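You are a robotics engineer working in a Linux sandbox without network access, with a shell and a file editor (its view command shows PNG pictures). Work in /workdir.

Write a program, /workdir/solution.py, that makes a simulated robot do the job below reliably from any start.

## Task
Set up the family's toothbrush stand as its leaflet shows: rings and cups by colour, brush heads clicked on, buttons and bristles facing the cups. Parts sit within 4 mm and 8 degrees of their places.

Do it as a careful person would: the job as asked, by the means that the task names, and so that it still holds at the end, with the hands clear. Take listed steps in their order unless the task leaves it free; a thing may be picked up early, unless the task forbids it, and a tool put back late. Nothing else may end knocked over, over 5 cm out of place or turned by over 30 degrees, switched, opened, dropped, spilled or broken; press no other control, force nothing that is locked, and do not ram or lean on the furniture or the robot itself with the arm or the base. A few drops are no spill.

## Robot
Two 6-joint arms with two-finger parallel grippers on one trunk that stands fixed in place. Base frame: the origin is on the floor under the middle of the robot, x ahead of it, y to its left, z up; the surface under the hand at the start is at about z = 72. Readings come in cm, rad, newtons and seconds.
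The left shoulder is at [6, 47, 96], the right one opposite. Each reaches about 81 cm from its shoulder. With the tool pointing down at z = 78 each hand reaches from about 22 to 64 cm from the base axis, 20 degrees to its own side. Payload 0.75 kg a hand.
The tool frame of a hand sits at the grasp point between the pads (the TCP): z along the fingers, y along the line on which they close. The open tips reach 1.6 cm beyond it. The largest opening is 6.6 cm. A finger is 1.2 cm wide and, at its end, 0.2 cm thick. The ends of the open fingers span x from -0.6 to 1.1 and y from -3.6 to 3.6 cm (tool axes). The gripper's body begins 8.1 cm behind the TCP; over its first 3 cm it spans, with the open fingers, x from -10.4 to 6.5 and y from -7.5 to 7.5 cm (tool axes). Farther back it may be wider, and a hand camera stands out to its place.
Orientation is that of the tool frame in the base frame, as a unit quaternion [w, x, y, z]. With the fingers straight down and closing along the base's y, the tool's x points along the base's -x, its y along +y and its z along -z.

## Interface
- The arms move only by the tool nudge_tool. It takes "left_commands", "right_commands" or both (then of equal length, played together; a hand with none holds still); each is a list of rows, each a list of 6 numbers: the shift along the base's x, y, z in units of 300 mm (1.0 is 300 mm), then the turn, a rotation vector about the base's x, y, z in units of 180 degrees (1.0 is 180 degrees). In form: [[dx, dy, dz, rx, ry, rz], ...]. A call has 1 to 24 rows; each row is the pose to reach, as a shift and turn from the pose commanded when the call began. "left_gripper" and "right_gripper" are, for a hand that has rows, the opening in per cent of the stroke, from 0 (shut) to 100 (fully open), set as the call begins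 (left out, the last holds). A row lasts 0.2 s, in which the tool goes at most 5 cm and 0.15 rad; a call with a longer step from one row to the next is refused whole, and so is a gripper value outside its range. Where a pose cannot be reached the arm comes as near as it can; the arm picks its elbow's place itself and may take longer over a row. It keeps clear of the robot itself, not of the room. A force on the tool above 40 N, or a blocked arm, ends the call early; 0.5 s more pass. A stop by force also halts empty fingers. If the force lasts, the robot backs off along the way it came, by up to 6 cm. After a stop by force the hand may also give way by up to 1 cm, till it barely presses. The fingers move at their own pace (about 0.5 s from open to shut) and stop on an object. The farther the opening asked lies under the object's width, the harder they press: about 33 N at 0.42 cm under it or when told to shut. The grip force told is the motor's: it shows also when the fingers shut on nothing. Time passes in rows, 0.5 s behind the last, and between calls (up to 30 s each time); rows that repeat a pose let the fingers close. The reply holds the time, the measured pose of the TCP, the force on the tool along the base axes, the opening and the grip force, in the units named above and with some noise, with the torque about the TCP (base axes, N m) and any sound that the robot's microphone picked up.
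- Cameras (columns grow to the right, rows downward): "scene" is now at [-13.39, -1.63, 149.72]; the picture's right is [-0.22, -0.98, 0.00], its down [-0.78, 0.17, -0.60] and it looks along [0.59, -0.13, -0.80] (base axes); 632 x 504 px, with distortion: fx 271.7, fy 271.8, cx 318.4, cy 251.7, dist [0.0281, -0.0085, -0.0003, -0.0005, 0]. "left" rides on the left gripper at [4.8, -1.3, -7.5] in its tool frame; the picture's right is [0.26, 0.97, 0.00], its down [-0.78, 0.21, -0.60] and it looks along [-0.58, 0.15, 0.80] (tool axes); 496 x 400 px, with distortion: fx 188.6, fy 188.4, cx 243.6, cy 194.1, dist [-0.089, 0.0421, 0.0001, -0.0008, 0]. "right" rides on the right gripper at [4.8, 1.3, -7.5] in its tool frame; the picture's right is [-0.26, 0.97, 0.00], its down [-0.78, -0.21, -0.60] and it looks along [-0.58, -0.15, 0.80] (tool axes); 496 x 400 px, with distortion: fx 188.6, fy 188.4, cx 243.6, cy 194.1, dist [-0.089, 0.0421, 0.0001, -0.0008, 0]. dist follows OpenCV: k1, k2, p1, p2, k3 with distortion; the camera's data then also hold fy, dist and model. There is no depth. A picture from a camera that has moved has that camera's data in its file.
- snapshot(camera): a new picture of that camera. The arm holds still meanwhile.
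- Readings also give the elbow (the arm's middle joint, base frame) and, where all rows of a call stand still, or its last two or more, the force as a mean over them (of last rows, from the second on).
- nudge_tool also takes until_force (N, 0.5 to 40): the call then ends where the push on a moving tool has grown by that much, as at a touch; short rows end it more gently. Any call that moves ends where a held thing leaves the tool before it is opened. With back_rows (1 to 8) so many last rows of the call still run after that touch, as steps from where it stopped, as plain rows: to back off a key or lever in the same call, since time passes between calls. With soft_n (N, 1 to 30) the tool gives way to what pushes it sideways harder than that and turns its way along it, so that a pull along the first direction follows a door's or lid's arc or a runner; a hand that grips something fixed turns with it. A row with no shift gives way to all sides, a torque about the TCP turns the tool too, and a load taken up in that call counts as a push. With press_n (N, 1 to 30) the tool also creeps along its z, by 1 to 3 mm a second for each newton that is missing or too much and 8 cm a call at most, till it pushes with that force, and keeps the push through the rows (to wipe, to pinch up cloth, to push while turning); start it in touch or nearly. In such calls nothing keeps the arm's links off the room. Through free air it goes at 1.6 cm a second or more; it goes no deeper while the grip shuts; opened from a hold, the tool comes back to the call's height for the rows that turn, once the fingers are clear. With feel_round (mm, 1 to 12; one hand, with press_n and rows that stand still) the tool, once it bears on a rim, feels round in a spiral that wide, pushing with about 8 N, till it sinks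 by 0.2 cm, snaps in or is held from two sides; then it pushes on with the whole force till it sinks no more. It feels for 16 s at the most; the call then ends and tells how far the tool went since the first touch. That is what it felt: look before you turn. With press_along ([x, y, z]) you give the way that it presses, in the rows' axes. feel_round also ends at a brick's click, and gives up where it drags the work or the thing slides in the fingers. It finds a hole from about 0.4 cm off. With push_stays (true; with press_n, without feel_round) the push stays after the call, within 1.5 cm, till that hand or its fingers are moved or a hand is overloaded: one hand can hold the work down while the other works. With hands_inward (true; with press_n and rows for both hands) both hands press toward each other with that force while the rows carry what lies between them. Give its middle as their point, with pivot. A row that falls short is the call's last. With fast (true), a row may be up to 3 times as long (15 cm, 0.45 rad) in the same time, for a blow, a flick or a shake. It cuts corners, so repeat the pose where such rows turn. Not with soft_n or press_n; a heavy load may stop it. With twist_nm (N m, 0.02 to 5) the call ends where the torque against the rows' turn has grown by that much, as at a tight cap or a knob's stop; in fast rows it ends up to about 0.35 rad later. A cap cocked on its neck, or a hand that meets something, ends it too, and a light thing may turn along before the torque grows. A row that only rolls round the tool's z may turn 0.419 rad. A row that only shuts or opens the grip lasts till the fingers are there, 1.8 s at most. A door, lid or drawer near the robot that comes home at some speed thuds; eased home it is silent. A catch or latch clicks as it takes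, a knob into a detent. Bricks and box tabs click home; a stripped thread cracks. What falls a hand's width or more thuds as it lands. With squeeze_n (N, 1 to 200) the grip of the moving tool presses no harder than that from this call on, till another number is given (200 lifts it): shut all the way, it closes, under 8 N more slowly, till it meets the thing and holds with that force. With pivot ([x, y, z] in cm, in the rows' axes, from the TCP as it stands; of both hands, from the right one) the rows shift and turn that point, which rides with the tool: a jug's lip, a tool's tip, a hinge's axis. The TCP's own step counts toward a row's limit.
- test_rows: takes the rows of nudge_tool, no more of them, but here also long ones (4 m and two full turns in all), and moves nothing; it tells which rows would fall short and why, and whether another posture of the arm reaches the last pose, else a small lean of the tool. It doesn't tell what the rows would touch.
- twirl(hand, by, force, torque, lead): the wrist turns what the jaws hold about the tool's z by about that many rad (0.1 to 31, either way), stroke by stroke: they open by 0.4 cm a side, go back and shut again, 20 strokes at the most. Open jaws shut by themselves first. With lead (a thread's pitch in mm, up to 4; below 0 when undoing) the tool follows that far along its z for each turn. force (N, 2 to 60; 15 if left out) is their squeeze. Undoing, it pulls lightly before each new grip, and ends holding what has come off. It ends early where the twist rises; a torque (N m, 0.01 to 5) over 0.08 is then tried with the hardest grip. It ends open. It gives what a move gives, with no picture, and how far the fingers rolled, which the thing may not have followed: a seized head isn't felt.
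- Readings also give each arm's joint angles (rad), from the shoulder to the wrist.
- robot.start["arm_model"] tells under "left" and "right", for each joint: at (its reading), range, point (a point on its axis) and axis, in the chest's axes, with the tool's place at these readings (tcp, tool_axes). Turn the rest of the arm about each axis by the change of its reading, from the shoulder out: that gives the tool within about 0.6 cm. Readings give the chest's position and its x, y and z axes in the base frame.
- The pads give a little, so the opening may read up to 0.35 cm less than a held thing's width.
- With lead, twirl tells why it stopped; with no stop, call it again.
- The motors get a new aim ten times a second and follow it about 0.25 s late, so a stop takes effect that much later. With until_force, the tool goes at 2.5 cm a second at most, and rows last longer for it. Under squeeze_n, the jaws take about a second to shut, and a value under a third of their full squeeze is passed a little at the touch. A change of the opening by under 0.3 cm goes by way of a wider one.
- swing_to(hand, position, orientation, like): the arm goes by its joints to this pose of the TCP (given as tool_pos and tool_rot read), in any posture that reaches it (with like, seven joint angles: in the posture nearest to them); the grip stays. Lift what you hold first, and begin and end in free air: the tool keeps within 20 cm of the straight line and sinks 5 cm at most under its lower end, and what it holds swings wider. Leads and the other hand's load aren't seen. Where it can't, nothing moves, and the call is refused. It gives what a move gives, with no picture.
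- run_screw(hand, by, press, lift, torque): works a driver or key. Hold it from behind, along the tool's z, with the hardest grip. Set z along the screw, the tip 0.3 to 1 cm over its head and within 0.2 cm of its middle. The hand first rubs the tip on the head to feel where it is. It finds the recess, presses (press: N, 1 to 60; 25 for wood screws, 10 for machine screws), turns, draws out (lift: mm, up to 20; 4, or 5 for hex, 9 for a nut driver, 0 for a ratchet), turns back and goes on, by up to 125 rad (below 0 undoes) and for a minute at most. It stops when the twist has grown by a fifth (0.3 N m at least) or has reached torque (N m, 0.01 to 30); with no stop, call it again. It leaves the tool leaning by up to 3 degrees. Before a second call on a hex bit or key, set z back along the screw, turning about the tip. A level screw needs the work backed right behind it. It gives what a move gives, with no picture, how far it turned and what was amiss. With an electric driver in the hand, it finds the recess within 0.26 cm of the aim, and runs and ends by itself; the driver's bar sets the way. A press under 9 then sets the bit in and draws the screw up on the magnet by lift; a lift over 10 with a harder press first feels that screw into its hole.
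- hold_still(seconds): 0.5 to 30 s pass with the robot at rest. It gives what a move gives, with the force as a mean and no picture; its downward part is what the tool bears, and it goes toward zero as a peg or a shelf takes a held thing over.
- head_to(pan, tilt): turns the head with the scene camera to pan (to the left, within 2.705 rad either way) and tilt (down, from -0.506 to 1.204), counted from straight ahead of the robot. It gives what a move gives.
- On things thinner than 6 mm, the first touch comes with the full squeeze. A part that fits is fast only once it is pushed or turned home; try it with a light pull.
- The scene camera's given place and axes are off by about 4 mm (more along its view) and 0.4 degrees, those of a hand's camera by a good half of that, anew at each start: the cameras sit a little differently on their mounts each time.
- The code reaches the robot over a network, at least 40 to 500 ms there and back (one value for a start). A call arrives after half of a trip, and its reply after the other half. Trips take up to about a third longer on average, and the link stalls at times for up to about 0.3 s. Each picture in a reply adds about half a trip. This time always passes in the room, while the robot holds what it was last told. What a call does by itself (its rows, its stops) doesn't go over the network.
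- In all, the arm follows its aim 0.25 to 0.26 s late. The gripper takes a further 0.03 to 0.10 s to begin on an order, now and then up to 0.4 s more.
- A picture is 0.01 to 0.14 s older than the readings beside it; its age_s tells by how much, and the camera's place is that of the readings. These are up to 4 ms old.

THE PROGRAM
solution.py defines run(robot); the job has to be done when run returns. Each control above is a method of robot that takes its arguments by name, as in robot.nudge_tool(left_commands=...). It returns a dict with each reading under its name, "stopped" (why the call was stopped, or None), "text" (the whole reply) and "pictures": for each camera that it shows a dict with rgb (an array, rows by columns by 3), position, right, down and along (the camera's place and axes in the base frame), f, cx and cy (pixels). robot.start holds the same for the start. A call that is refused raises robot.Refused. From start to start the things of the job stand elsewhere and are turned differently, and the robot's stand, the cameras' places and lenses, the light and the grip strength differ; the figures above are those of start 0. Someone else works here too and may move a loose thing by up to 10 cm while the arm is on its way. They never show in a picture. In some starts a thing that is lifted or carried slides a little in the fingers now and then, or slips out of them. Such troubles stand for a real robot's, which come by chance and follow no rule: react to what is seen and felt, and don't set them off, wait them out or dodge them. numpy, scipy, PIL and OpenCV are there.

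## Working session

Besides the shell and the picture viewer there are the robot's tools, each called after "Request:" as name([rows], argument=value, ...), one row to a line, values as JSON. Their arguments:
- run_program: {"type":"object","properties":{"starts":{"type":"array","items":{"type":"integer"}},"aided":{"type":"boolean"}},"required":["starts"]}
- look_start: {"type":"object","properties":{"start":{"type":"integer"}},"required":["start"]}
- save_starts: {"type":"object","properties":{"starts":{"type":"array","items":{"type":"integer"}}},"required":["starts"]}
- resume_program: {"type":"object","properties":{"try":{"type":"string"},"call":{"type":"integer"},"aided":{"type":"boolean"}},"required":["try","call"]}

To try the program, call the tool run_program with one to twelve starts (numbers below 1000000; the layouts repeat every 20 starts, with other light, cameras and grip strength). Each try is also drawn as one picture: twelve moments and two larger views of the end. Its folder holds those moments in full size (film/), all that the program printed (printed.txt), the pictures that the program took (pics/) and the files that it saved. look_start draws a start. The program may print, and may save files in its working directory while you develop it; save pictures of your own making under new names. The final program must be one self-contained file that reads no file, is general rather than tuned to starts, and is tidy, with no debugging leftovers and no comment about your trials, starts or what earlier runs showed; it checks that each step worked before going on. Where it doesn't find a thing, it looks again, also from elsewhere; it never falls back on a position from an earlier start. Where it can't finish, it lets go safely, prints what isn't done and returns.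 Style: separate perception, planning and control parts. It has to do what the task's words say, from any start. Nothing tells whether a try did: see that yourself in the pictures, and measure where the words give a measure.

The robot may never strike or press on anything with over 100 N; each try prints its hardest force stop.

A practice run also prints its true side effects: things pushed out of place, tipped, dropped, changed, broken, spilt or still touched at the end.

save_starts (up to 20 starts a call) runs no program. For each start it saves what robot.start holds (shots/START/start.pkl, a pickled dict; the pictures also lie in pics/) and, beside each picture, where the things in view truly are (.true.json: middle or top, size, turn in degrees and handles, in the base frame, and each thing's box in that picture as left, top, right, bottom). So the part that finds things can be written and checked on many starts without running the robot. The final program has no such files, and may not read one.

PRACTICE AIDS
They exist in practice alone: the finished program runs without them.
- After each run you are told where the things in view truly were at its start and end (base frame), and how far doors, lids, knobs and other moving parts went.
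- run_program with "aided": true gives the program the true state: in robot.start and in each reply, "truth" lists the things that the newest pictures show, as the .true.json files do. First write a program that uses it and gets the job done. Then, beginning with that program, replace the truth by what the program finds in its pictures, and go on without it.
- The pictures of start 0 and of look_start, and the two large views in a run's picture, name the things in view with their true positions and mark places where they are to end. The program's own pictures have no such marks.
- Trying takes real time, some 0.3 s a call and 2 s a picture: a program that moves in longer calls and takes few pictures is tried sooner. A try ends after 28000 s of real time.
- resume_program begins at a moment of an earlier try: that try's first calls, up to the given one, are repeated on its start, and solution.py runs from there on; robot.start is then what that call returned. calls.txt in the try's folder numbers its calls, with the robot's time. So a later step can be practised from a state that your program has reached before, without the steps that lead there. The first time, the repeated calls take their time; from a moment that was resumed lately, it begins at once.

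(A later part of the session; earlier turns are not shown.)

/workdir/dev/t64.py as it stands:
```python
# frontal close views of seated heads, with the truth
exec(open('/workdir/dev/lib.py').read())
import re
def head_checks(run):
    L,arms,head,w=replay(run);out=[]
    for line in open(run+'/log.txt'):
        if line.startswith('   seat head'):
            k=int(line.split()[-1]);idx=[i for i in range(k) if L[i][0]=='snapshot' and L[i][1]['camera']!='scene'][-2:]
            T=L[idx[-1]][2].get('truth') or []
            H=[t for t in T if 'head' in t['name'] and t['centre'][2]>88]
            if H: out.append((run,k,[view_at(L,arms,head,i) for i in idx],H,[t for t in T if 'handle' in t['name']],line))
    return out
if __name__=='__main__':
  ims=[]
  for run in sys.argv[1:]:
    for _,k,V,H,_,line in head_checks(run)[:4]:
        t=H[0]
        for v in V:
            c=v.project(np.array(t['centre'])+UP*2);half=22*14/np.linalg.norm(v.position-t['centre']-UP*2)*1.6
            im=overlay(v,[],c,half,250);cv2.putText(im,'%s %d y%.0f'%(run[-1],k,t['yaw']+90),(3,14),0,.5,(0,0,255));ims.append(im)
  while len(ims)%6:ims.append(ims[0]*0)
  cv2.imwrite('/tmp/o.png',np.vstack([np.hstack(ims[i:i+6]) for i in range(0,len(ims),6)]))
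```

```bash
cd /workdir && cat src/h_task.py
```

```text
# ======================================================================================
# The job: moving about, looking, handling the parts, and the order of it all
# ======================================================================================

# Hand poses for the left arm (x, y, z, heading, tilt, roll), and the shifts by which one survey differs from the next.
SURVEY = [(58, 15, 98, -90, 40, 180), (63, 24, 100, -55, 45, 180), (47, 19, 98, -60, 45, 180), (41, 24, 100, -40, -15, 45),
          (49, 39, 98, -100, 30, 0), (48, 41, 98, 70, 10, 180), (43, 13, 97, -10, 40, 180), (38, 39, 98, -95, -10, 0),
          (26, 25, 98, 15, 20, 90)]
SURVEY_SHIFTS = [(0, 0, 0), (0, 0, 2), (-3, 3, 3), (2, 5, 2)]
PARKED = (30, 42, 100, -35, 10, 0)
STEPS = [(shape, place) for shape in (HANDLE, RING, HEAD, TUBE, CUP) for place in ((0,) if shape is TUBE else (1, 2, 0, 3))]


class Mover:
    """Takes the arms about, round all that is in the way."""

    def __init__(self, rig, world):
        self.rig, self.world = rig, world

    def visit(self, arm, goals, space=None):
        """Takes an arm to the first of some joint angles to which there is a way; tells whether there was one."""
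        space = space or Space(self.world, arm, self.rig.other(arm))
        for goal in goals:
            route = space.route(goal, arm.opening, arm.part and (arm.part.shape, arm.in_hand))
            if route is not None:
                for waypoints, pace in route:
                    self.rig.travel({arm: waypoints}, pace)
                return True
        return False

    def go(self, arm, goal):
        if not np.isfinite(goal).all() or not self.visit(arm, [goal]):
            raise Trouble(f"no way was found for the {arm.side} arm")

    def go_to(self, arm, tool):
        self.go(arm, arm.chain.solve(tool))

    def go_over(self, arm, tool):
        self.go(arm, Space(self.world, arm).over(arm.chain.solve(tool)))

    def parked(self, arm):
        return np.abs(arm.joints - arm.stance(*PARKED)).max() < 0.08

    def park(self, *arms):
        for arm in arms:
            if not self.parked(arm):
                self.go(arm, arm.stance(*PARKED))


class Scout:
    """Takes the pictures that keep what is known of the table true."""

    def __init__(self, rig, world, mover):
        self.rig, self.world, self.mover, self.arms = rig, world, mover, rig.arms
        self.shifts = itertools.chain(SURVEY_SHIFTS[:1], itertools.cycle(SURVEY_SHIFTS[1:]))

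    def look(self, arm=None):
        view = self.rig.look(arm)
        view.screens = [screen for other in self.arms if other is not arm for screen in other.screens(near=bool(arm))]
        return view

    def open_up(self, arm):
        if arm.opening < STROKE - 0.3:
            self.rig.grip(arm, STROKE)

    def survey(self):
        """Views of the whole table, from other places than the last time; the head's comes last."""
        views, shift = [self.look(arm) for arm in self.arms], np.r_[next(self.shifts), 0, 0, 0]
        for stance in SURVEY:
            self.rig.travel({arm: [arm.stance(*stance + shift)] for arm in self.arms})
            views += [self.look(arm) for arm in self.arms]
        self.rig.travel({arm: [arm.stance(*PARKED)] for arm in self.arms})
        return views + [self.look(arm) for arm in self.arms] + [self.look()]

    def get_bearings(self):
        """Calibrates the cameras and finds the stand and the parts."""
        views = self.survey()
        calibration = Calibration([arm.eye for arm in self.arms] + [self.rig.head])
        for view in views:
            calibration.add(view)
        calibration.solve()
        for view in views:
            view.screens = []
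        balance_colours(views)
        find_stand(self.world, views)
        self.take_stock(views)
        self.world.pins = np.array([p.pose[:3, 3] for p in self.world.known() if p.shape is HEAD]).reshape(-1, 3)

    def search(self):
        """Looks over the whole table again."""
        self.mover.park(*self.arms)
        for arm in self.arms:
            self.open_up(arm)
        self.take_stock(self.survey())

    def take_stock(self, views):
        find_parts(self.world, views)
        self.miss(views[-1:])
        dump(self, "survey")  #DBG

    def miss(self, views):
        """The loose parts that don't show where they were.  Unless one is then found elsewhere, it is just faint."""
        parts = gone(self.world, [part for part in self.world.known() if not part.seated and not part.faint], views)
        for part in parts:
            part.faint = True
        return parts

    def glance(self, arm):
        """Makes sure that no loose part has left its spot; gives the arm's view."""
        view = self.look(arm)
        for part in self.miss([view, self.look()]):
            raise Doubt(f"the {part} isn't seen where it was")
        return view

    def watch(self, arm, goal):
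        """Brings the other arm's camera to the place of the part that this arm holds; gives the arms that see it."""
        other = self.rig.other(arm)
        space, options = plan_watch(self.world, arm, other, goal)
        if not self.mover.visit(other, [q for _, q in options], space):
            return [arm]
        self.open_up(other)
        return [arm, other]

    def inspect(self, parts):
        """Close views of the fronts of parts on the stand."""
        views = []
        for side in (-1, 1):
            options = [(cost + 1.5 * self.mover.parked(arm), arm, q) for arm in self.arms
                       for cost, q in plan_front_view(self.world, arm, parts, side)]
            for _, arm, q in sorted(options, key=lambda option: option[0]):
                self.mover.park(self.rig.other(arm))
                if self.mover.visit(arm, [q]):
                    self.open_up(arm)
                    views.append(self.look(arm))
                    break
        return views

    def check(self, part, views=()):
        """Finds out whether a part sits in its place, and how it and those stacked with it are turned."""
        world = self.world
        stack = world.stack(part)
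        fronts = [] if part.shape is CUP and len(views) > 1 else self.inspect(stack)
        for i, each in enumerate(stack if fronts or views else ()):
            fit, goal = locate_seated(world, each, fronts + list(views)), world.goal(each)
            print("   seat", each, "%.2f mark %.2f n %d fronts %d" % (fit.support, fit.mark, fit.count, len(fronts)), "aside %.2f above %.2f lean %.1f turn %.1f" % tuple(misfit(each.shape, fit.pose, goal) * np.array([1, 1, 57.3, 57.3])), DEBUG["t"], len(DEBUG["recorder"].log))  #DBG
            if each.shape.mark and fronts and fit.mark < 0.3:
                fit.pose = fit.pose @ upright((0, 0, 0), rad(120) - misfit(each.shape, fit.pose, goal).turned)
            seen = fit.support > 0.3 or each.seated and (fit.support > 0.2 or fit.count < 30)
            each.seated = seen and (each.clicked or sits(each.shape, fit.pose, goal, 1 + each.seated))
            each.pose = upright(np.r_[fit.pose[:2, 3], goal[2, 3]], yaw_of(fit.pose)) if each.seated else fit.pose
            if not each.seated:
                for rider in stack[i:]:
                    rider.seated = False
                if not seen:
                    raise Doubt(f"the {each} isn't seen in its place")
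                return


class Worker:
    """Picks parts up, and puts them down or in their places."""

    # Where a part is aimed at, time after time, when it doesn't go into its place.
    AIMS = 0.12 * np.array([(0, 0, 0), (0, 0, 0), (1, 0, 0), (0, 1, 0), (-1, 0, 0), (0, -1, 0)])

    def __init__(self, rig, world, mover, scout):
        self.rig, self.world, self.mover, self.scout = rig, world, mover, scout

    def approach(self, arm, part, access):
        """Brings the open hand before a part, and makes sure of where that is."""
        ready = shifted(part.pose @ access.grasp, access.away)
        self.mover.park(self.rig.other(arm))
        self.mover.go_over(arm, ready)
        self.rig.grip(arm, access.opening)
        self.scout.glance(arm)
        self.mover.go_to(arm, ready)
        fit = locate(self.world, part, part.pose, [self.scout.glance(arm)], 0.25, front=False)
        miss = misfit(part.shape, fit.pose, part.pose)
        print("   seen %.2f n %d" % (fit.support, fit.count), (fit.pose - part.pose)[:3, 3].round(2), "lean %.1f" % np.degrees(miss.lean), DEBUG["t"], len(DEBUG["recorder"].log))  #DBG
        if fit.support < 0.33 or miss.lean > 0.25:
            raise Doubt(f"the {part} isn't where it was")
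        part.pose = fit.pose
        if miss.aside > 0.5:
            raise Trouble(f"the {part} has moved")

    def take(self, arm, part, access):
        """Closes the fingers on a part where it rests."""
        rig = self.rig
        self.approach(arm, part, access)
        tool = shifted(part.pose @ access.grasp, -UP * 0.15 * (part.shape is RING))
        rig.straight(arm, shifted(tool, access.away * 0.25))
        rig.straight(arm, tool, 0.5, free=False)
        if np.linalg.norm(difference(tool, arm.tool)[:3]) > 0.2:
            rig.straight(arm, tool, 0.5, free=False)
        in_hand = inverse(arm.tool) @ part.pose
        in_hand[1, 3] = inverse(access.grasp)[1, 3]
        print("   at grasp", (difference(tool, arm.tool)[:3] * 10).round(1))  #DBG
        rig.grip(arm, 0, GRIPS[part.shape].squeeze)
        print("   gripped", arm.opening, round(width_at(part.shape, access.grasp), 2), (difference(tool, arm.tool)[:3] * 10).round(1), len(DEBUG["recorder"].log))  #DBG
        if not -0.6 < arm.opening - width_at(part.shape, access.grasp) < 0.35:
            self.release(arm, access)
            raise Doubt(f"the {part} wasn't gripped")
        arm.part, arm.in_hand = part, in_hand

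    def release(self, arm, access):
        arm.part = None
        self.rig.grip(arm, access.opening)
        self.rig.straight(arm, shifted(arm.tool, access.away))

    def check_hold(self, arm, views=None):
        """Makes sure that the part is still in the hand, and finds how it lies there; tells whether it was seen."""
        part = arm.part
        if arm.opening < 0.25:
            raise Doubt(f"the {part} slipped out of the fingers")
        fit = locate_held(self.world, part, arm.tool, views or [self.scout.look(arm)])
        change = difference(inverse(arm.tool) @ fit.pose, arm.in_hand)  #DBG
        print("   held %.2f n %d spread %.2f" % (fit.support, fit.count, fit.spread), change[:3].round(2), np.degrees(change[3:]).round(1), arm.opening)  #DBG
        if fit.support > 0.33:
            part.pose, arm.in_hand = fit.pose, inverse(arm.tool) @ fit.pose
        return fit.support > 0.33

    def set_down(self, plan):
        """Puts the held part on the tray."""
        arm, part = plan.arm, plan.part
        self.mover.go_to(arm, shifted(tool_for(arm, plan.goal, plan.goal @ plan.place.grasp), UP * 2.5))
        self.check_hold(arm)
        tool = tool_for(arm, plan.goal, arm.tool)
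        self.rig.straight(arm, shifted(tool, UP * 0.5), 0.5)
        self.rig.straight(arm, shifted(tool, -UP * 0.25), 0.3, free=False)
        pose = tool @ arm.in_hand
        self.release(arm, plan.place)
        fit = locate(self.world, part, pose, [self.scout.look(arm)], front=False)
        print("   staged %.2f" % fit.support, (fit.pose - pose)[:3, 3].round(2), DEBUG["t"], len(DEBUG["recorder"].log))  #DBG
        part.pose = fit.pose
        if fit.support < 0.38:
            raise Doubt(f"the {part} isn't seen where it was put")

    def align(self, arm, watchers, hover):
        """Holds the part straight over its place, as the cameras see both; gives that place."""
        part = arm.part
        for _ in range(4):
            views = [self.scout.look(watcher) for watcher in watchers]
            for view in views[1:]:
                view.doubt = 0.25
            goal, views = locate_goal(self.world, part, views)
            seen = self.check_hold(arm, views)
            miss = misfit(part.shape, part.pose, shifted(goal, hover))
            print("   hover aside %.2f above %.2f lean %.1f turn %.1f" % tuple(miss * np.array([1, 1, 57.3, 57.3])), DEBUG["t"], len(DEBUG["recorder"].log))  #DBG
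            if seen and (np.abs(miss) < [0.3, 0.4, 0.035, 0.035]).all():
                break
            self.rig.straight(arm, shifted(tool_for(arm, goal, arm.tool), hover), 0.5)
        if not seen:
            raise Trouble(f"the {part} isn't seen in the hand")
        return goal

    def insert(self, arm, goal):
        """Lowers the held part into or onto its place; tells whether it got there."""
        part, rig = arm.part, self.rig
        depth = GRIPS[part.shape].depth

        def left():
            return part.pose[2, 3] - goal[2, 3]

        if part.shape is RING:
            depth, tool = NECK_TOP - SHOULDER, tool_for(arm, goal, arm.tool)
            rig.straight(arm, shifted(tool, UP * (depth + 0.4)), 0.4)
            rig.straight(arm, shifted(tool, UP * (depth - 0.7)), 0.3, free=False)
        else:
            rig.glide(arm, arm.in_hand[:3, 3], goal[:3, 3] + UP * (depth + 0.05))
        if left() > depth - 0.33:
            rig.shift(arm, [-UP * 0.2, -UP * 0.4])
            print("   again", ((part.pose - goal)[:3, 3] * 10).round(1), arm.force)  #DBG
        if left() > depth - 0.33:
            return False
        rig.straight(arm, shifted(arm.tool, -UP * (left() + 0.3)), 0.3, free=False)
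        print("   down", ((part.pose - goal)[:3, 3] * 10).round(1), arm.force, DEBUG["t"], len(DEBUG["recorder"].log))  #DBG
        return left() < 0.45

    def place(self, plan):
        """Puts the held part in its place."""
        arm, part, rig = plan.arm, plan.part, self.rig
        hover = UP * GRIPS[part.shape].depth + (0.7 * UP if part.shape is RING else -1.2 * arm.slant(plan.goal[:3, 3]))
        tool = shifted(tool_for(arm, plan.goal, plan.goal @ plan.place.grasp), hover)
        self.mover.go_to(arm, shifted(tool, UP * 1.2))
        self.check_hold(arm)
        rig.straight(arm, shifted(tool_for(arm, plan.goal, tool), hover), 0.5)
        watchers = self.scout.watch(arm, plan.goal)
        for aim in self.AIMS:
            goal = self.align(arm, watchers, hover)
            if self.insert(arm, shifted(goal, aim)):
                self.release(arm, plan.place)
                return self.scout.check(part, [self.scout.look(watcher) for watcher in watchers])
            rig.straight(arm, shifted(arm.tool, UP * (goal[2, 3] + hover[2] - part.pose[2, 3])), 0.5, free=False)
            rig.straight(arm, shifted(tool_for(arm, goal, arm.tool), hover), 0.5)
        raise Trouble(f"the {part} doesn't go into its place")

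    def put(self, plan):
        (self.place if plan.final else self.set_down)(plan)

    def transfer(self, plan):
        self.take(plan.arm, plan.part, plan.pick)
        self.rig.straight(plan.arm, shifted(plan.arm.tool, UP * LIFT), 0.6)
        self.check_hold(plan.arm)
        self.put(plan)

    def carry_on(self, arm, goal, final):
        """Plans anew for a part that is still in the hand."""
        self.mover.park(self.rig.other(arm))
        self.check_hold(arm)
        plan = Planner(self.world, [arm], arm.part).onward(goal, final)
        if not plan:
            raise Trouble(f"there is no room to put the {arm.part} down")
        self.put(plan)

    def let_go(self, arm):
        """Lowers a part that can't be put anywhere else to what is under it."""
        cloud = arm.part.cloud
        try:
            self.rig.straight(arm, shifted(arm.tool, -UP * (cloud[:, 2] - self.world.ground(cloud)).min()), 0.4, free=False)
        finally:
            self.release(arm, Access(0, None, UP * LIFT, min(arm.opening + 1.5, STROKE)))
        raise Doubt("a part had to be let go")

    def adjust(self, part):
        """Turns a seated part in its place, and clicks a head on."""
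        turn = -turns_of(self.world, part).mean()
        plan = Planner(self.world, self.rig.arms, part).direct(part.pose @ upright((0, 0, 0), turn))
        if not plan:
            raise Trouble(f"the {part} can't be gripped in its place")
        print("adjust", part, part.place, plan.arm.side, "%.1f by %.1f" % (plan.cost, np.degrees(turn)), angles(part.pose @ plan.pick.grasp), DEBUG["t"], len(DEBUG["recorder"].log))  #DBG
        arm = plan.arm
        self.take(arm, part, plan.pick)
        try:
            if abs(turn) > rad(1):
                self.rig.turn(arm, part.pose[:3, 3], turn)
            if part.shape is HEAD and not part.clicked:
                self.rig.press(arm, arm.in_hand[:3, 3], (4, 8, 12, 15, 18, 22))
        finally:
            self.release(arm, plan.place)
        self.scout.check(part)


class Job:
    """Works through the leaflet's steps, and takes up again what goes wrong."""

    MOVES = 10

    def __init__(self, robot):
        self.rig, self.world = Rig(robot), World()
        self.mover = Mover(self.rig, self.world)
        self.scout = Scout(self.rig, self.world, self.mover)
        self.worker = Worker(self.rig, self.world, self.mover, self.scout)
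        self.mishaps, self.unsure, self.moves = (Trouble, robot.Refused), False, Counter()

    def attempt(self, action, *arguments):
        """Tells whether an action went well.  If not, notes what has to be looked for again."""
        try:
            action(*arguments)
            return True
        except self.mishaps as mishap:
            print(f"Setback: {mishap}.")
            setback(self)  #DBG
            self.unsure |= isinstance(mishap, Doubt)
        for arm in self.rig.arms:
            if arm.part:
                self.rig.grip(arm, 0, GRIPS[arm.part.shape].squeeze)
                if arm.opening < 0.25:
                    arm.part.pose, arm.part, self.unsure = None, None, True
        return False

    def done(self, shape, place):
        part = self.world.seated(shape, place)
        if not part or shape is HEAD and not part.clicked:
            return False
        turns = turns_of(self.world, part)
        return np.abs(turns).max() < rad(4.5) or abs(turns.mean()) < rad(2)

    def advance(self, shape, place):
        """Makes one move toward having a step done."""
        world = self.world
        if self.unsure or not (world.seated(shape, place) or candidates(world, shape, place)):
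            self.scout.search()
            self.unsure = False
        if world.seated(shape, place):
            return self.worker.adjust(world.seated(shape, place))
        parts = candidates(world, shape, place)
        if not parts:
            self.moves[shape, place] += 2
            raise Trouble(f"a {shape.kind} isn't found")
        goal = world.goal(parts[0], place)
        if parts[0].place == place and sits(shape, parts[0].pose, goal, 1.5):
            self.scout.check(parts[0])
        if not parts[0].seated:
            self.carry(plan_step(world, self.rig.arms, parts, goal), parts, place, goal)

    def carry(self, plan, parts, place, goal):
        """Carries out a transfer, and sees to it that the hand is empty afterwards."""
        if not plan:
            raise Doubt(f"no grasp is found for the {parts[0]}")
        print(plan.part, place, plan.arm.side, "final" if plan.final else "staged", "%.1f" % plan.cost, angles(plan.part.pose @ plan.pick.grasp), angles(plan.goal @ plan.place.grasp), DEBUG["t"], len(DEBUG["recorder"].log))  #DBG
        if plan.part in parts:
            self.world.assign(plan.part, place)
        self.attempt(self.worker.transfer, plan)
        for final in (plan.final, False, False):
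            if plan.arm.part:
                self.attempt(self.worker.carry_on, plan.arm, goal, final)
        if plan.arm.part:
            self.worker.let_go(plan.arm)

    def work(self, steps):
        """Keeps at the first of the steps that is open and hasn't used up its moves."""
        while todo := [s for s in steps if self.world.has_place(*s) and not self.done(*s) and self.moves[s] < self.MOVES]:
            self.moves[todo[0]] += 1
            self.attempt(self.advance, *todo[0])
            dump(self, "step")  #DBG

    def recheck(self, parts):
        for part in parts:
            if part.seated:
                self.attempt(self.scout.check, part)

    def look_back(self):
        """Looks closely at any part that, from afar, seems to have left its place."""
        self.mover.park(*self.rig.arms)
        self.recheck(gone(self.world, self.world.known(), [self.scout.look()]))

    def do(self):
        """Gives the steps that aren't done."""
        if not any(self.attempt(self.scout.get_bearings) for _ in SURVEY_SHIFTS):
            return STEPS
        self.unsure = len(self.world.known()) < len(self.world.parts)
        self.work([step for step in STEPS if step[0] is not CUP])
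        self.recheck([part for part in self.world.parts if part.shape is HEAD])
        self.work(STEPS)
        self.attempt(self.look_back)
        self.work(STEPS)
        for arm in self.rig.arms:
            self.attempt(self.mover.park, arm)
        dump(self, "end")  #DBG
        return [step for step in STEPS if not self.done(*step)]


def run(robot):
    undone = Job(robot).do()
    for shape, place in undone:
        print(f"Not done: the {shape.kind}" + ("." if shape is TUBE else f" of the {COLOURS[place]} place."))
    if not undone:
        print("The stand is set up.")
```

```bash
cd /workdir && ls runs | tail -20; for s in 1 7; do echo "=== $s"; grep -v "glide\|  cand\|  more\|presence" runs/017_start$s/log.txt | cut -c1-170 | tail -60; done
```

```text
012_start2
012_start7
013_start2
014_start2
015_start0
015_start1
015_start10
015_start2
015_start3
015_start7
016_start0
017_start0
017_start1
017_start7
018_start11
018_start13
018_start14
018_start25
018_start4
018_start46
=== 1
handle 1 left final 6.8 h-85 t58 h-69 t58 998.7 643
Setback: the pink ring isn't seen where it was.
   at 1030.4 650
handle 1 left final 1.2 h-76 t35 h-59 t35 1090.8 690
   seen 0.57 n 177 [0.04 0.18 0.08] lean 0.2 1132.9 699
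   at grasp [-1.  -0.  -1.5]
   gripped 2.48 2.54 [-1.1  0.1 -1.6] 702
   held 0.61 n 124 spread 0.05 [ 0.09 -0.1   0.07] [ 0.8 -0.2 -0.6] 2.48
   held 0.52 n 124 spread 0.04 [-0.16  0.01 -0.03] [ 0.2  0.8 -0.1] 2.48
   goal fit 0.41 n 768 spread 0.04 [ 0.03 -0.07 -0.07] [array([ 0., -0., -0.]), array([-0.02,  0.01,  0.16])]
   held 0.58 n 269 spread 0.02 [-0.12 -0.04  0.07] [ 0.2 -0.5 -0.1] 2.48
   hover aside 0.17 above 0.18 lean 0.9 turn 0.2 1159.2 713
   again [ 5.9 -4.6 20.7] [-6.7  5.6  8.8]
   goal fit 0.38 n 722 spread 0.04 [ 0.08  0.05 -0.03] [array([ 0.,  0., -0.]), array([-0.05, -0.07,  0.11])]
   held 0.61 n 288 spread 0.02 [ 0.16  0.08 -0.12] [-0.4  1.4  0.3] 2.48
   hover aside 0.29 above -0.40 lean 1.9 turn -0.2 1169.1 722
   goal fit 0.39 n 763 spread 0.04 [ 0.07  0.02 -0.05] [array([ 0.,  0., -0.]), array([-0.06, -0.05,  0.11])]
   held 0.59 n 271 spread 0.02 [-0.11 -0.05  0.05] [ 0.2 -0.6 -0.1] 2.48
   hover aside 0.16 above -0.11 lean 0.6 turn 0.1 1171.8 725
   again [ 5.1 -4.4 20.4] [-2.3  1.5 10.1]
   goal fit 0.38 n 760 spread 0.04 [ 0.09  0.08 -0.04] [array([ 0.,  0., -0.]), array([-0.05, -0.09,  0.11])]
   held 0.60 n 287 spread 0.02 [ 0.21  0.04 -0.15] [-0.3  2.1  0.2] 2.48
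   hover aside 0.29 above -0.11 lean 2.2 turn 0.1 1181.9 734
   goal fit 0.39 n 761 spread 0.04 [ 0.08  0.06 -0.01] [array([ 0.,  0., -0.]), array([-0.05, -0.13,  0.12])]
   held 0.60 n 276 spread 0.02 [-0.01  0.01  0.01] [ 0.  -0.1 -0. ] 2.48
   hover aside 0.12 above -0.14 lean 0.1 turn 0.0 1184.6 737
   again [ 6.9 -2.6 20.1] [-3.7  3.1  7.6]
   goal fit 0.37 n 768 spread 0.04 [ 0.04  0.07 -0.06] [array([ 0., -0., -0.]), array([0.03, 0.11, 0.01])]
   held 0.54 n 275 spread 0.02 [-0.01 -0.01 -0.14] [-0.1  1.   0.1] 2.48
   hover aside 0.06 above 0.22 lean 1.0 turn -0.2 1194.5 746
   again [ 5.5 -4.5 21.8] [-6.5  5.6  8.6]
   goal fit 0.38 n 766 spread 0.03 [ 0.1   0.11 -0.02] [array([ 0.,  0., -0.]), array([-0.02,  0.08,  0.02])]
   held 0.55 n 279 spread 0.02 [ 0.02 -0.    0.01] [-0.   0.5  0. ] 2.48
   hover aside 0.19 above -0.15 lean 0.7 turn 0.3 1204.6 755
   down [-0.7 -1.7  2.1] [-6.   4.2 -0.4] 1212.2 760
   goal fit 0.49 n 1230 spread 0.09 [0.01 0.02 0.1 ] [array([-0.01, -0.02,  0.12]), array([-0.04,  0.07,  0.03]), array([ 0.04, -0.12, -0.11]), array([0.01, 0.08, 0.03])]
   seat handle 0.50 mark 0.91 n 603 fronts 2 aside 0.08 above -0.02 lean 0.4 turn 0.4 1243.8 777
Setback: a ring isn't found.
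   at 1304.0 817
Setback: a ring isn't found.
   at 1387.1 855
pink ring 1 left final 10.9 h-179 t3 h101 t75F 1465.1 893
   seen 0.32 n 74 [ 0.09 -0.18 -0.12] lean 5.0 1507.6 901
Setback: the pink ring isn't where it was.
   at 1507.6 901
Setback: a ring isn't found.
   at 1570.8 942
EXPERIMENT twist head
Traceback (most recent call last):
  File "solution.py", line 2348, in run
    real_run(recorder)
    ~~~~~~~~^^^^^^^^^^
  File "solution.py", line 2312, in run
    plan = Planner(job.world, job.rig.arms, head).direct(head.pose @ upright((0, 0, 0), rad(20)))
           ~~~~~~~^^^^^^^^^^^^^^^^^^^^^^^^^^^^^^^
  File "solution.py", line 1452, in __init__
    self.world, self.part, self.shape = world, part, part.shape
                                                     ^^^^^^^^^^
AttributeError: 'NoneType' object has no attribute 'shape'

=== 7
   seat head 0.67 mark 0.35 n 128 fronts 2 aside 0.10 above -0.12 lean 0.7 turn 5.5 462.3 266
adjust handle 1 left 7.8 by -2.1 h-61 t58 462.3 266
   seen 0.52 n 115 [-0.27  0.31  0.11] lean 0.6 484.7 277
   at grasp [ 0.3 -0.4  2.4]
   gripped 2.49 2.54 [ 0.3 -0.4  2.4] 281
   goal fit 0.71 n 152 spread 0.13 [-0.05 -0.    0.24] [array([-0.01, -0.04,  0.11]), array([-0.02,  0.04,  0.05])]
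   seat handle 0.52 mark 0.93 n 209 fronts 2 aside 0.19 above -0.12 lean 1.4 turn -0.0 514.3 291
   goal fit 0.50 n 199 spread 0.16 [-0.07 -0.06  0.02] [array([ 0.03, -0.04, -0.01]), array([-0.04, -0.04,  0.02])]
   seat pink ring 0.62 mark 0.00 n 133 fronts 2 aside 0.21 above 0.13 lean 3.2 turn 0.0 514.3 291
   goal fit 0.52 n 183 spread 0.16 [-0.13 -0.11  0.19] [array([ 0.04, -0.04,  0.08]), array([-0.07, -0.04,  0.04])]
   seat head 0.64 mark 0.45 n 129 fronts 2 aside 0.30 above -0.21 lean 0.2 turn 4.3 514.3 291
EXPERIMENT twist head
   seen 0.66 n 63 [-0.09 -0.11  0.03] lean 0.8 528.7 300
   at grasp [-0.9 -1.6  0.1]
   gripped 1.31 1.38 [-1.6 -0.7 -1. ] 304
   goal fit 0.72 n 143 spread 0.13 [-0.03  0.01  0.23] [array([-0.  , -0.01,  0.1 ]), array([-0.02,  0.02,  0.05])]
   seat handle 0.51 mark 0.92 n 200 fronts 2 aside 0.24 above -0.09 lean 1.2 turn 7.3 558.1 314
   goal fit 0.56 n 171 spread 0.17 [ 0.07 -0.1  -0.01] [array([ 0.1 , -0.06,  0.02]), array([-0.  , -0.02, -0.02])]
   seat pink ring 0.66 mark 0.00 n 135 fronts 2 aside 0.23 above 0.11 lean 2.6 turn 0.0 558.1 314
   goal fit 0.50 n 177 spread 0.16 [-0.01 -0.1   0.1 ] [array([ 0.04, -0.03, -0.06]), array([-0.  , -0.04,  0.12])]
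   seat head 0.62 mark 0.29 n 129 fronts 2 aside 0.32 above -0.22 lean 0.9 turn 24.3 558.1 314
EXPERIMENT repair
adjust handle 1 left 8.2 by -63.7 h-2 t58 558.1 314
   seen 0.63 n 99 [-0.22 -0.25  0.05] lean 0.3 570.5 322
   at grasp [-1.   0.7 -1.8]
   gripped 2.49 2.54 [-1.6  0.3 -2.1] 326
   goal fit 0.72 n 138 spread 0.13 [-0.15  0.19  0.21] [array([-0.02,  0.01,  0.07]), array([-0.08,  0.11,  0.07])]
   seat handle 0.52 mark 0.93 n 192 fronts 2 aside 0.15 above -0.11 lean 1.5 turn -58.2 668.7 352
   goal fit 0.46 n 171 spread 0.16 [-0.14  0.36  0.01] [array([-0.1 ,  0.05,  0.05]), array([-0.01,  0.14, -0.04])]
   seat pink ring 0.67 mark 0.00 n 133 fronts 2 aside 0.19 above 0.08 lean 2.1 turn 0.0 668.7 352
   goal fit 0.43 n 173 spread 0.16 [-0.09  0.39 -0.02] [array([-0.07,  0.04,  0.03]), array([-0.01,  0.15, -0.04])]
   seat head 0.66 mark 0.21 n 128 fronts 2 aside 0.29 above -0.08 lean 1.4 turn 120.0 668.7 352
adjust handle 1 left 15.1 by -30.9 h-18 t58 668.7 352
   seen 0.50 n 117 [-0.43  0.43  0.08] lean 0.6 689.8 363
Setback: the handle has moved.
   at 689.8 363
adjust handle 1 left 11.2 by -30.9 h-48 t50 689.8 363
   seen 0.59 n 115 [ 0.17 -0.08  0.11] lean 0.2 713.5 374
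   at grasp [-1.3 -0.9 -1.2]
   gripped 2.5 2.54 [-1.3 -0.5 -1.5] 377
   goal fit 0.71 n 156 spread 0.13 [-0.16  0.16  0.23] [array([-0.05,  0.02,  0.09]), array([-0.05,  0.08,  0.05])]
   seat handle 0.51 mark 0.20 n 215 fronts 2 aside 0.21 above -0.01 lean 1.9 turn -89.2 745.6 388
handle 1 left staged 11.5 h0 t59 h-140 t58 745.6 388
   seen 0.57 n 126 [0.32 0.46 0.27] lean 5.4 784.0 396
Setback: the handle has moved.
   at 784.0 396
handle 1 left staged 11.1 h0 t65 h-140 t58 784.0 396
   seen 0.61 n 112 [-0.6  -0.07 -0.07] lean 4.8 828.1 407
Setback: the handle has moved.
   at 828.1 407
handle 1 left staged 10.6 h0 t60 h-140 t58 828.1 407
   seen 0.60 n 115 [ 0.07  0.01 -0.  ] lean 0.7 872.2 418
   at grasp [-0.1  0.5  0.7]
   gripped 2.45 2.54 [-0.4 -0.   0.3] 421
   held 0.54 n 117 spread 0.04 [ 0.13  0.01 -0.07] [ 0.1 -1.4 -0.1] 2.45
   held 0.57 n 111 spread 0.04 [ 0.42  0.04 -0.53] [-0.1  4.   0.1] 2.21
   staged 0.45 [ 0.14 -0.1   0.04] 917.1 436
handle 1 left final 5.8 h-90 t58 h-70 t58 917.1 436
Setback: the pink ring isn't seen where it was.
   at 937.5 442
```

```bash
cd /workdir; cat dev/t66.py; cat dev/exp22.py; cat dev/t62.py
```

```text
exec(open('/workdir/dev/t64.py').read().split("if __name__")[0])
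import builtins
for run in ('runs/017_start0','runs/017_start1','runs/017_start7'):
    D=pickle.load(open(run+'/dumps.pkl','rb'))
    for _,k,V,H,HA,line in head_checks(run)[:4]:
        j=max(i for i,d in enumerate(D) if d['call']<k and d['parts'][5][2]);w=replay(run,j)[3]
        t=H[0];p=next((p for p in w.parts if p.shape is HEAD and p.place==1),w.parts[8]);p.place=1;p.clicked=t['centre'][2]<90.3
        p.pose=upright(w.goal(p)[:3,3]+UP*(0 if p.clicked else .4),rad(t['yaw']-90));out=[]
        print=lambda *a:None
        goal,A=locate_goal(w,p,[v.moved(np.zeros(3),.2) for v in V]);sc=screens_near(w,goal,p)
        for lean in (.01,.02,.05):
            f=Fit(HEAD,p.pose,A,freedom(.2,(lean,lean,0)),screens=sc)
            R=[turn_to_mark(HEAD,f.pose@make_pose(UP*dz),[f.aligned(v) for v in A],sc,.5) for dz in np.arange(-.45,.46,.15)]
            pose,m=max(R,key=lambda r:r[1])
            out.append('%.2f: e%+.1f m%.2f z%+.2f L%.1f s%.2f'%(lean,np.degrees(wrap(yaw_of(pose)-yaw_of(p.pose))),m,pose[2,3]-w.seated(HANDLE,1).pose[2,3]-NECK_TOP-(t['centre'][2]-90),np.degrees(lean_of(pose)),f.support))
        print=builtins.print
        print(run[-1],k,'z%.1f tilt%d'%(t['centre'][2],t['tilt']),' | '.join(out))


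def run(robot):
    job = Job(robot)
    job.scout.get_bearings()
    world, rig = job.world, job.rig
    for part in sorted([p for p in world.known() if p.shape is HEAD], key=lambda p: -p.middle[1]):
        focus = apply(part.pose, BRISTLES.middle)
        for az, d in ((-14, 10), (0, 10), (14, 10), (14, 14), (0, 14), (-14, 14)):
            options = [(cost + 2.5 * job.mover.parked(arm), arm, q) for arm in rig.arms for cost, q in
                       plan_views(Space(world, arm), focus, [(yaw_of(part.pose) + rad(az + o), abs(o) / 4) for o in (0, -5, 5)], focus[None], world.known(part), (d, d + 1.5))]
            for _, arm, q in sorted(options, key=lambda o: o[0])[:2]:
                job.mover.park(rig.other(arm))
                if job.mover.visit(arm, [q]):
                    job.scout.look(arm)
                    print("VIEW", world.parts.index(part), az, d, arm.side, len(DEBUG["recorder"].log) - 1)
                    break
            else:
                print("NONE", world.parts.index(part), az, d)
# finder on the first survey of recorded runs
exec(open('/workdir/dev/lib.py').read())
import builtins
quiet='-v' not in sys.argv
for r in [a for a in sys.argv[1:] if a!='-v']:
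    L,arms,head,w=replay(r);V=[view_at(L,arms,head,i) for i in range(len(L)) if L[i][0]=='snapshot' and i<pickle.load(open(r+'/dumps.pkl','rb'))[0]['call']]
    for p in w.parts:p.pose=None
    t0=time.time()
    if quiet:print=lambda *a:None
    find_parts(w,V);print=builtins.print
    print(r[5:],'%.0fs'%(time.time()-t0),compare(w,int(r.split('start')[1])),flush=True)
```

```bash
cd /workdir && grep -n -A22 "^head" runs/017_start0/log.txt | cut -c1-170 | head -70; grep -h -B1 -A7 "press 4" runs/01[57]_start*/log.txt | grep -v "goal fit\|seat" | cut -c1-150 | head -60
```

```text
56:head 1 left final 0.6 h-12 t35 h-30 t35 251.3 122
57-   seen 0.58 n 64 [ 0.03 -0.05 -0.04] lean 0.1 267.4 132
58-   at grasp [-0.2  0.4 -0.7]
59-   gripped 1.23 1.38 [-0.2  0.4 -0.7] 135
60-   held 0.65 n 39 spread 0.12 [-0.09  0.04  0.32] [-0.4  0.1  0.3] 1.23
61-   held 0.83 n 39 spread 0.12 [-0.    0.02  0.01] [-0.2 -0.8  0.1] 1.23
62-   goal fit 0.50 n 263 spread 0.09 [-0.16  0.05  0.21] [array([-0.  ,  0.01,  0.  ]), array([ 0.07, -0.28,  0.02])]
63-   held 0.69 n 80 spread 0.03 [ 0.11 -0.04 -0.41] [ 0.2  1.1 -0.1] 1.22
64-   hover aside 0.06 above 0.39 lean 0.6 turn 0.1 296.2 146
65-   glide 0.75 [0.6 1.1 8.1] [-1.7  2.8  2. ]
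66-   glide 0.5 [1.6 1.6 1. ] [-0.7  1.   1.6]
67-   glide 0.25 [ 0.2  1.2 -3.1] [-3.9  2.8  1.9]
68-   glide 0 [ 0.5 -0.  -6.1] [-2.3  2.1  2.2]
69-   down [ 2.1 -0.5  3. ] [ 1.4 -1.1  1.4] 304.8 151
70-   goal fit 0.54 n 576 spread 0.10 [-0.01 -0.04  0.17] [array([ 0.07,  0.08, -0.03]), array([-0.04,  0.1 ,  0.04]), array([-0.01,  0.01, -0.02]), array([-0.02, -0.22, 
71-   seat handle 0.50 mark 0.84 n 467 fronts 2 aside 0.29 above -0.07 lean 0.7 turn -1.6 327.7 163
72-   goal fit 0.49 n 472 spread 0.11 [0.16 0.08 0.04] [array([ 0.11,  0.02, -0.03]), array([ 0.09,  0.07, -0.04]), array([-0.02, -0.01, -0.02]), array([-0.08, -0.06,  0.
73-   seat pink ring 0.54 mark 0.00 n 320 fronts 2 aside 0.04 above -0.05 lean 2.2 turn 0.0 327.7 163
74-   goal fit 0.49 n 455 spread 0.11 [0.16 0.09 0.05] [array([ 0.09,  0.02, -0.02]), array([ 0.1 ,  0.07, -0.06]), array([-0.04,  0.  , -0.  ]), array([-0.06, -0.07,  0.
75-   seat head 0.66 mark 0.89 n 257 fronts 2 aside 0.04 above 0.35 lean 2.1 turn 0.4 327.7 163
76-adjust head 1 left 0.3 by -0.4 h-39 t35 327.7 163
77-   presence riB:5
78-   presence riB:5
   down [ 5.  -3.3  4.9] [-0.1 -0.7  2.6] 773.6 382
   press 4 [-1.4 -0.3 -1. ] [-1.9  2.2  7.4] [ 0.  0. -0.  9.  4.  1.] {} False
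   press 8 [-3.1  1.2 -2.7] [ 0.4  0.2 10.1] [-2. -0.  1. 23. 13. -2.] {} False
   press 12 [-4.6  2.4 -6.5] [ 1.  -0.1 13.8] [-5.  3.  2. 39. 18. -5.] {'heard': 'snap'} False
   press 16 [-5.6  2.1 -6.7] [ 3.6 -2.  18. ] [-5.  2.  3. 46. 20. -2.] {} False
   press 20 [-6.   2.9 -6.8] [ 3.3  0.1 22.7] [-7.  1.  4. 56. 23. -3.] {} False
   press 25 [-7.2  3.4 -7.1] [ 2.6 -1.5 28.4] [-10.   0.   1.  74.  32.  -5.] {} False
--
   down [4.4 0.  5.5] [-4.2 -3.7  1.6] 911.1 446
   press 4 [-3.5 -1.2 -2.7] [-3.3 -3.   4.9] [ 0. -1.  2. 20. 13. -4.] {} False
   press 8 [-6.4 -0.8 -5.4] [-2.2 -3.1  8.4] [ -2.   0.  -1.  54.  21. -11.] {} False
   press 12 [-7.5 -0.9 -7.6] [-0.6 -1.5 12.2] [ -5.   2.  -3.  77.  23. -17.] {'heard': 'snap'} False
   press 16 [-8.2 -1.  -7.7] [ 1.7  0.6 17.1] [ -7.   2.  -6.  90.  28. -11.] {} False
   press 20 [-10.2  -1.1  -8. ] [-1.  -3.3 22. ] [-10.  -2.  -4. 119.  32.  -9.] {} False
   press 25 [-12.5  -0.7  -9.3] [ 2.5 -0.4 27.5] [-15.  -5.  -1. 155.  31. -12.] {} False
--
   down [ 3.6 -3.7  4.5] [ 5.5 -2.5  3.6] 1267.4 633
   press 4 [-0.   3.6 -1.6] [-3.2  1.4  7.8] [ -1.  -1.   1. -18.   4.   3.] {} False
   press 8 [-0.2  5.7 -4.1] [ 1.8 -2.7 11.5] [  4.  -1.   1. -46.   4.   1.] {} False
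   press 12 [-1.7  8.4 -5.5] [-1.4 -1.6 15.4] [ 10.  -4.   0. -79.  11.   4.] {'heard': 'snap'} False
   press 16 [-1.1 11.9 -6.4] [-4.6 -0.5 20.4] [  14.   -7.   -0. -112.   12.   10.] {} False
   press 20 [-0.2 15.9 -7.1] [-3.1 -1.5 27.1] [  16.   -8.   -4. -142.   18.   11.] {} False
   press 25 [ 1.9 22.1 -9.3] [ 4.  -6.7 32.2] [  16.  -10.   -1. -178.   16.    8.] {} False
--
   down [ 5.  -4.4  7.5] [ 3.1 -3.5  3. ] 676.8 393
   press 4 [-3.   2.2 -3.6] [-2.1  2.   6.4] [ 0.  1.  2.  3. 17. 10.] {} False
   press 8 [-4.5  1.7 -4.6] [ 2.2 -1.8  9.1] [-1.  0.  5. 17. 16.  6.] {} False
   press 12 [-6.8  4.6 -8.9] [ 4.8 -3.1 12. ] [-1.  2. 10. 13. 28. 13.] {'heard': 'snap'} False
   press 16 [-7.8  5.8 -9.3] [ 2.5 -0.6 15.1] [-3.  3.  5. 27. 42. 11.] {} False
   press 20 [ -8.5   6.5 -10.1] [ 3.8 -1.7 18.2] [-4.  2.  9. 31. 43. 14.] {} False
   press 25 [ -9.9   6.9 -11. ] [ 2.6  0.  25. ] [-6.  2.  8. 43. 50. 11.] {} False
--
   down [ 1.2 -1.4  5.6] [-1.7  1.8  1.5] 1109.8 643
   press 4 [-1.6  1.2 -1.6] [-1.2  1.   5.1] [ 0. -1.  1.  4. 11.  1.] {} False
   press 8 [-2.   1.9 -2.8] [ 3.8 -3.6  9.2] [-1.  0. -1. 15. 17.  1.] {} False
   press 12 [-5.1  3.3 -7.2] [ 2.7 -2.5 12.3] [-1.  1.  3. 25. 29.  8.] {'heard': 'snap'} False
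   press 16 [-6.6  4.2 -7.5] [ 0.1 -0.6 15.9] [-2. -1.  2. 39. 40.  4.] {} False
   press 20 [-7.9  5.2 -7.4] [-0.7  0.2 19.9] [-4. -3.  1. 56. 51. -8.] {} False
   press 25 [-8.7  5.6 -8.2] [ 7.  -8.3 25.7] [-5. -2. -2. 63. 59. -4.] {} False
--
   down [ 7.  -2.9 13. ] [-3.8  1.1  6.8] 1178.4 681
   press 4 [ 0.5  1.1 -0.3] [ 4.  -2.1  8.7] [-0.  1. -1. -5.  1. -0.] {} False
   press 8 [-1.3  3.3 -0.5] [-0.3 -0.1 12.1] [  0.  -2.   2. -12.  11.   0.] {} False
   press 12 [-1.1  6.3 -0.8] [-4.3  0.8 14.9] [  0.  -1.  -1. -26.  20.   0.] {} False
   press 16 [ -3.3   8.9 -11.4] [ 4.8 -3.8 14.3] [  2.  10.  10. -37.  18.   0.] {} False
   press 20 [ -4.3  10.6 -11.8] [-3.2 -0.2 15.4] [  6.   9.   9. -54.  26.   5.] {} False
   press 25 [ -4.6  12.6 -12.8] [ 3.6 -3.8 20.5] [  8.   7.  15. -70.  25.   5.] {} False
--
   down [8.3 3.7 3. ] [5.  3.7 4. ] 1285.1 726
   press 4 [-1.5  1.2 -0.4] [1.8 2.1 9.6] [ 0. -3.  6.  9. -4.  0.] {} False
   press 8 [-4.3  2.  -2. ] [-2.8 -2.6 10.9] [-2. -2.  3. 33.  4. -7.] {} False
   press 12 [-6.6  2.  -5.1] [ 1.   0.7 15.4] [-3.  1.  4. 47. 10. -7.] {'heard': 'snap'} False
   press 16 [-8.9  1.2 -7.1] [-1.3 -2.6 18.6] [-7.  2.  2. 68. 21. -7.] {} False
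   press 20 [-8.5 -0.6 -7.4] [ 2.3 -0.4 24.1] [-15.  -1.   5.  87.  19. -13.] {} False
   press 25 [-9.4 -1.5 -7.9] [ 5.7 -1.2 31. ] [-19.  -2.   7. 103.  23. -11.] {} False
--
   down [ 3.1 -3.7  9.7] [-3.7  3.4  4.4] 1457.4 783
   press 4 [-1.1 -0.7 -0.3] [ 5.1 -3.2  9.2] [ 0. -1.  2. 10. -1. -4.] {} False
   press 8 [-3.5  2.9 -2.6] [-1.4  2.7 11.1] [ 0. -3.  6.  5. 19.  5.] {} False
   press 12 [-6.2  3.9 -7.2] [ 1.8 -2.1 11.5] [ 0. -0. 10. 16. 26.  3.] {'heard': 'snap'} False
```

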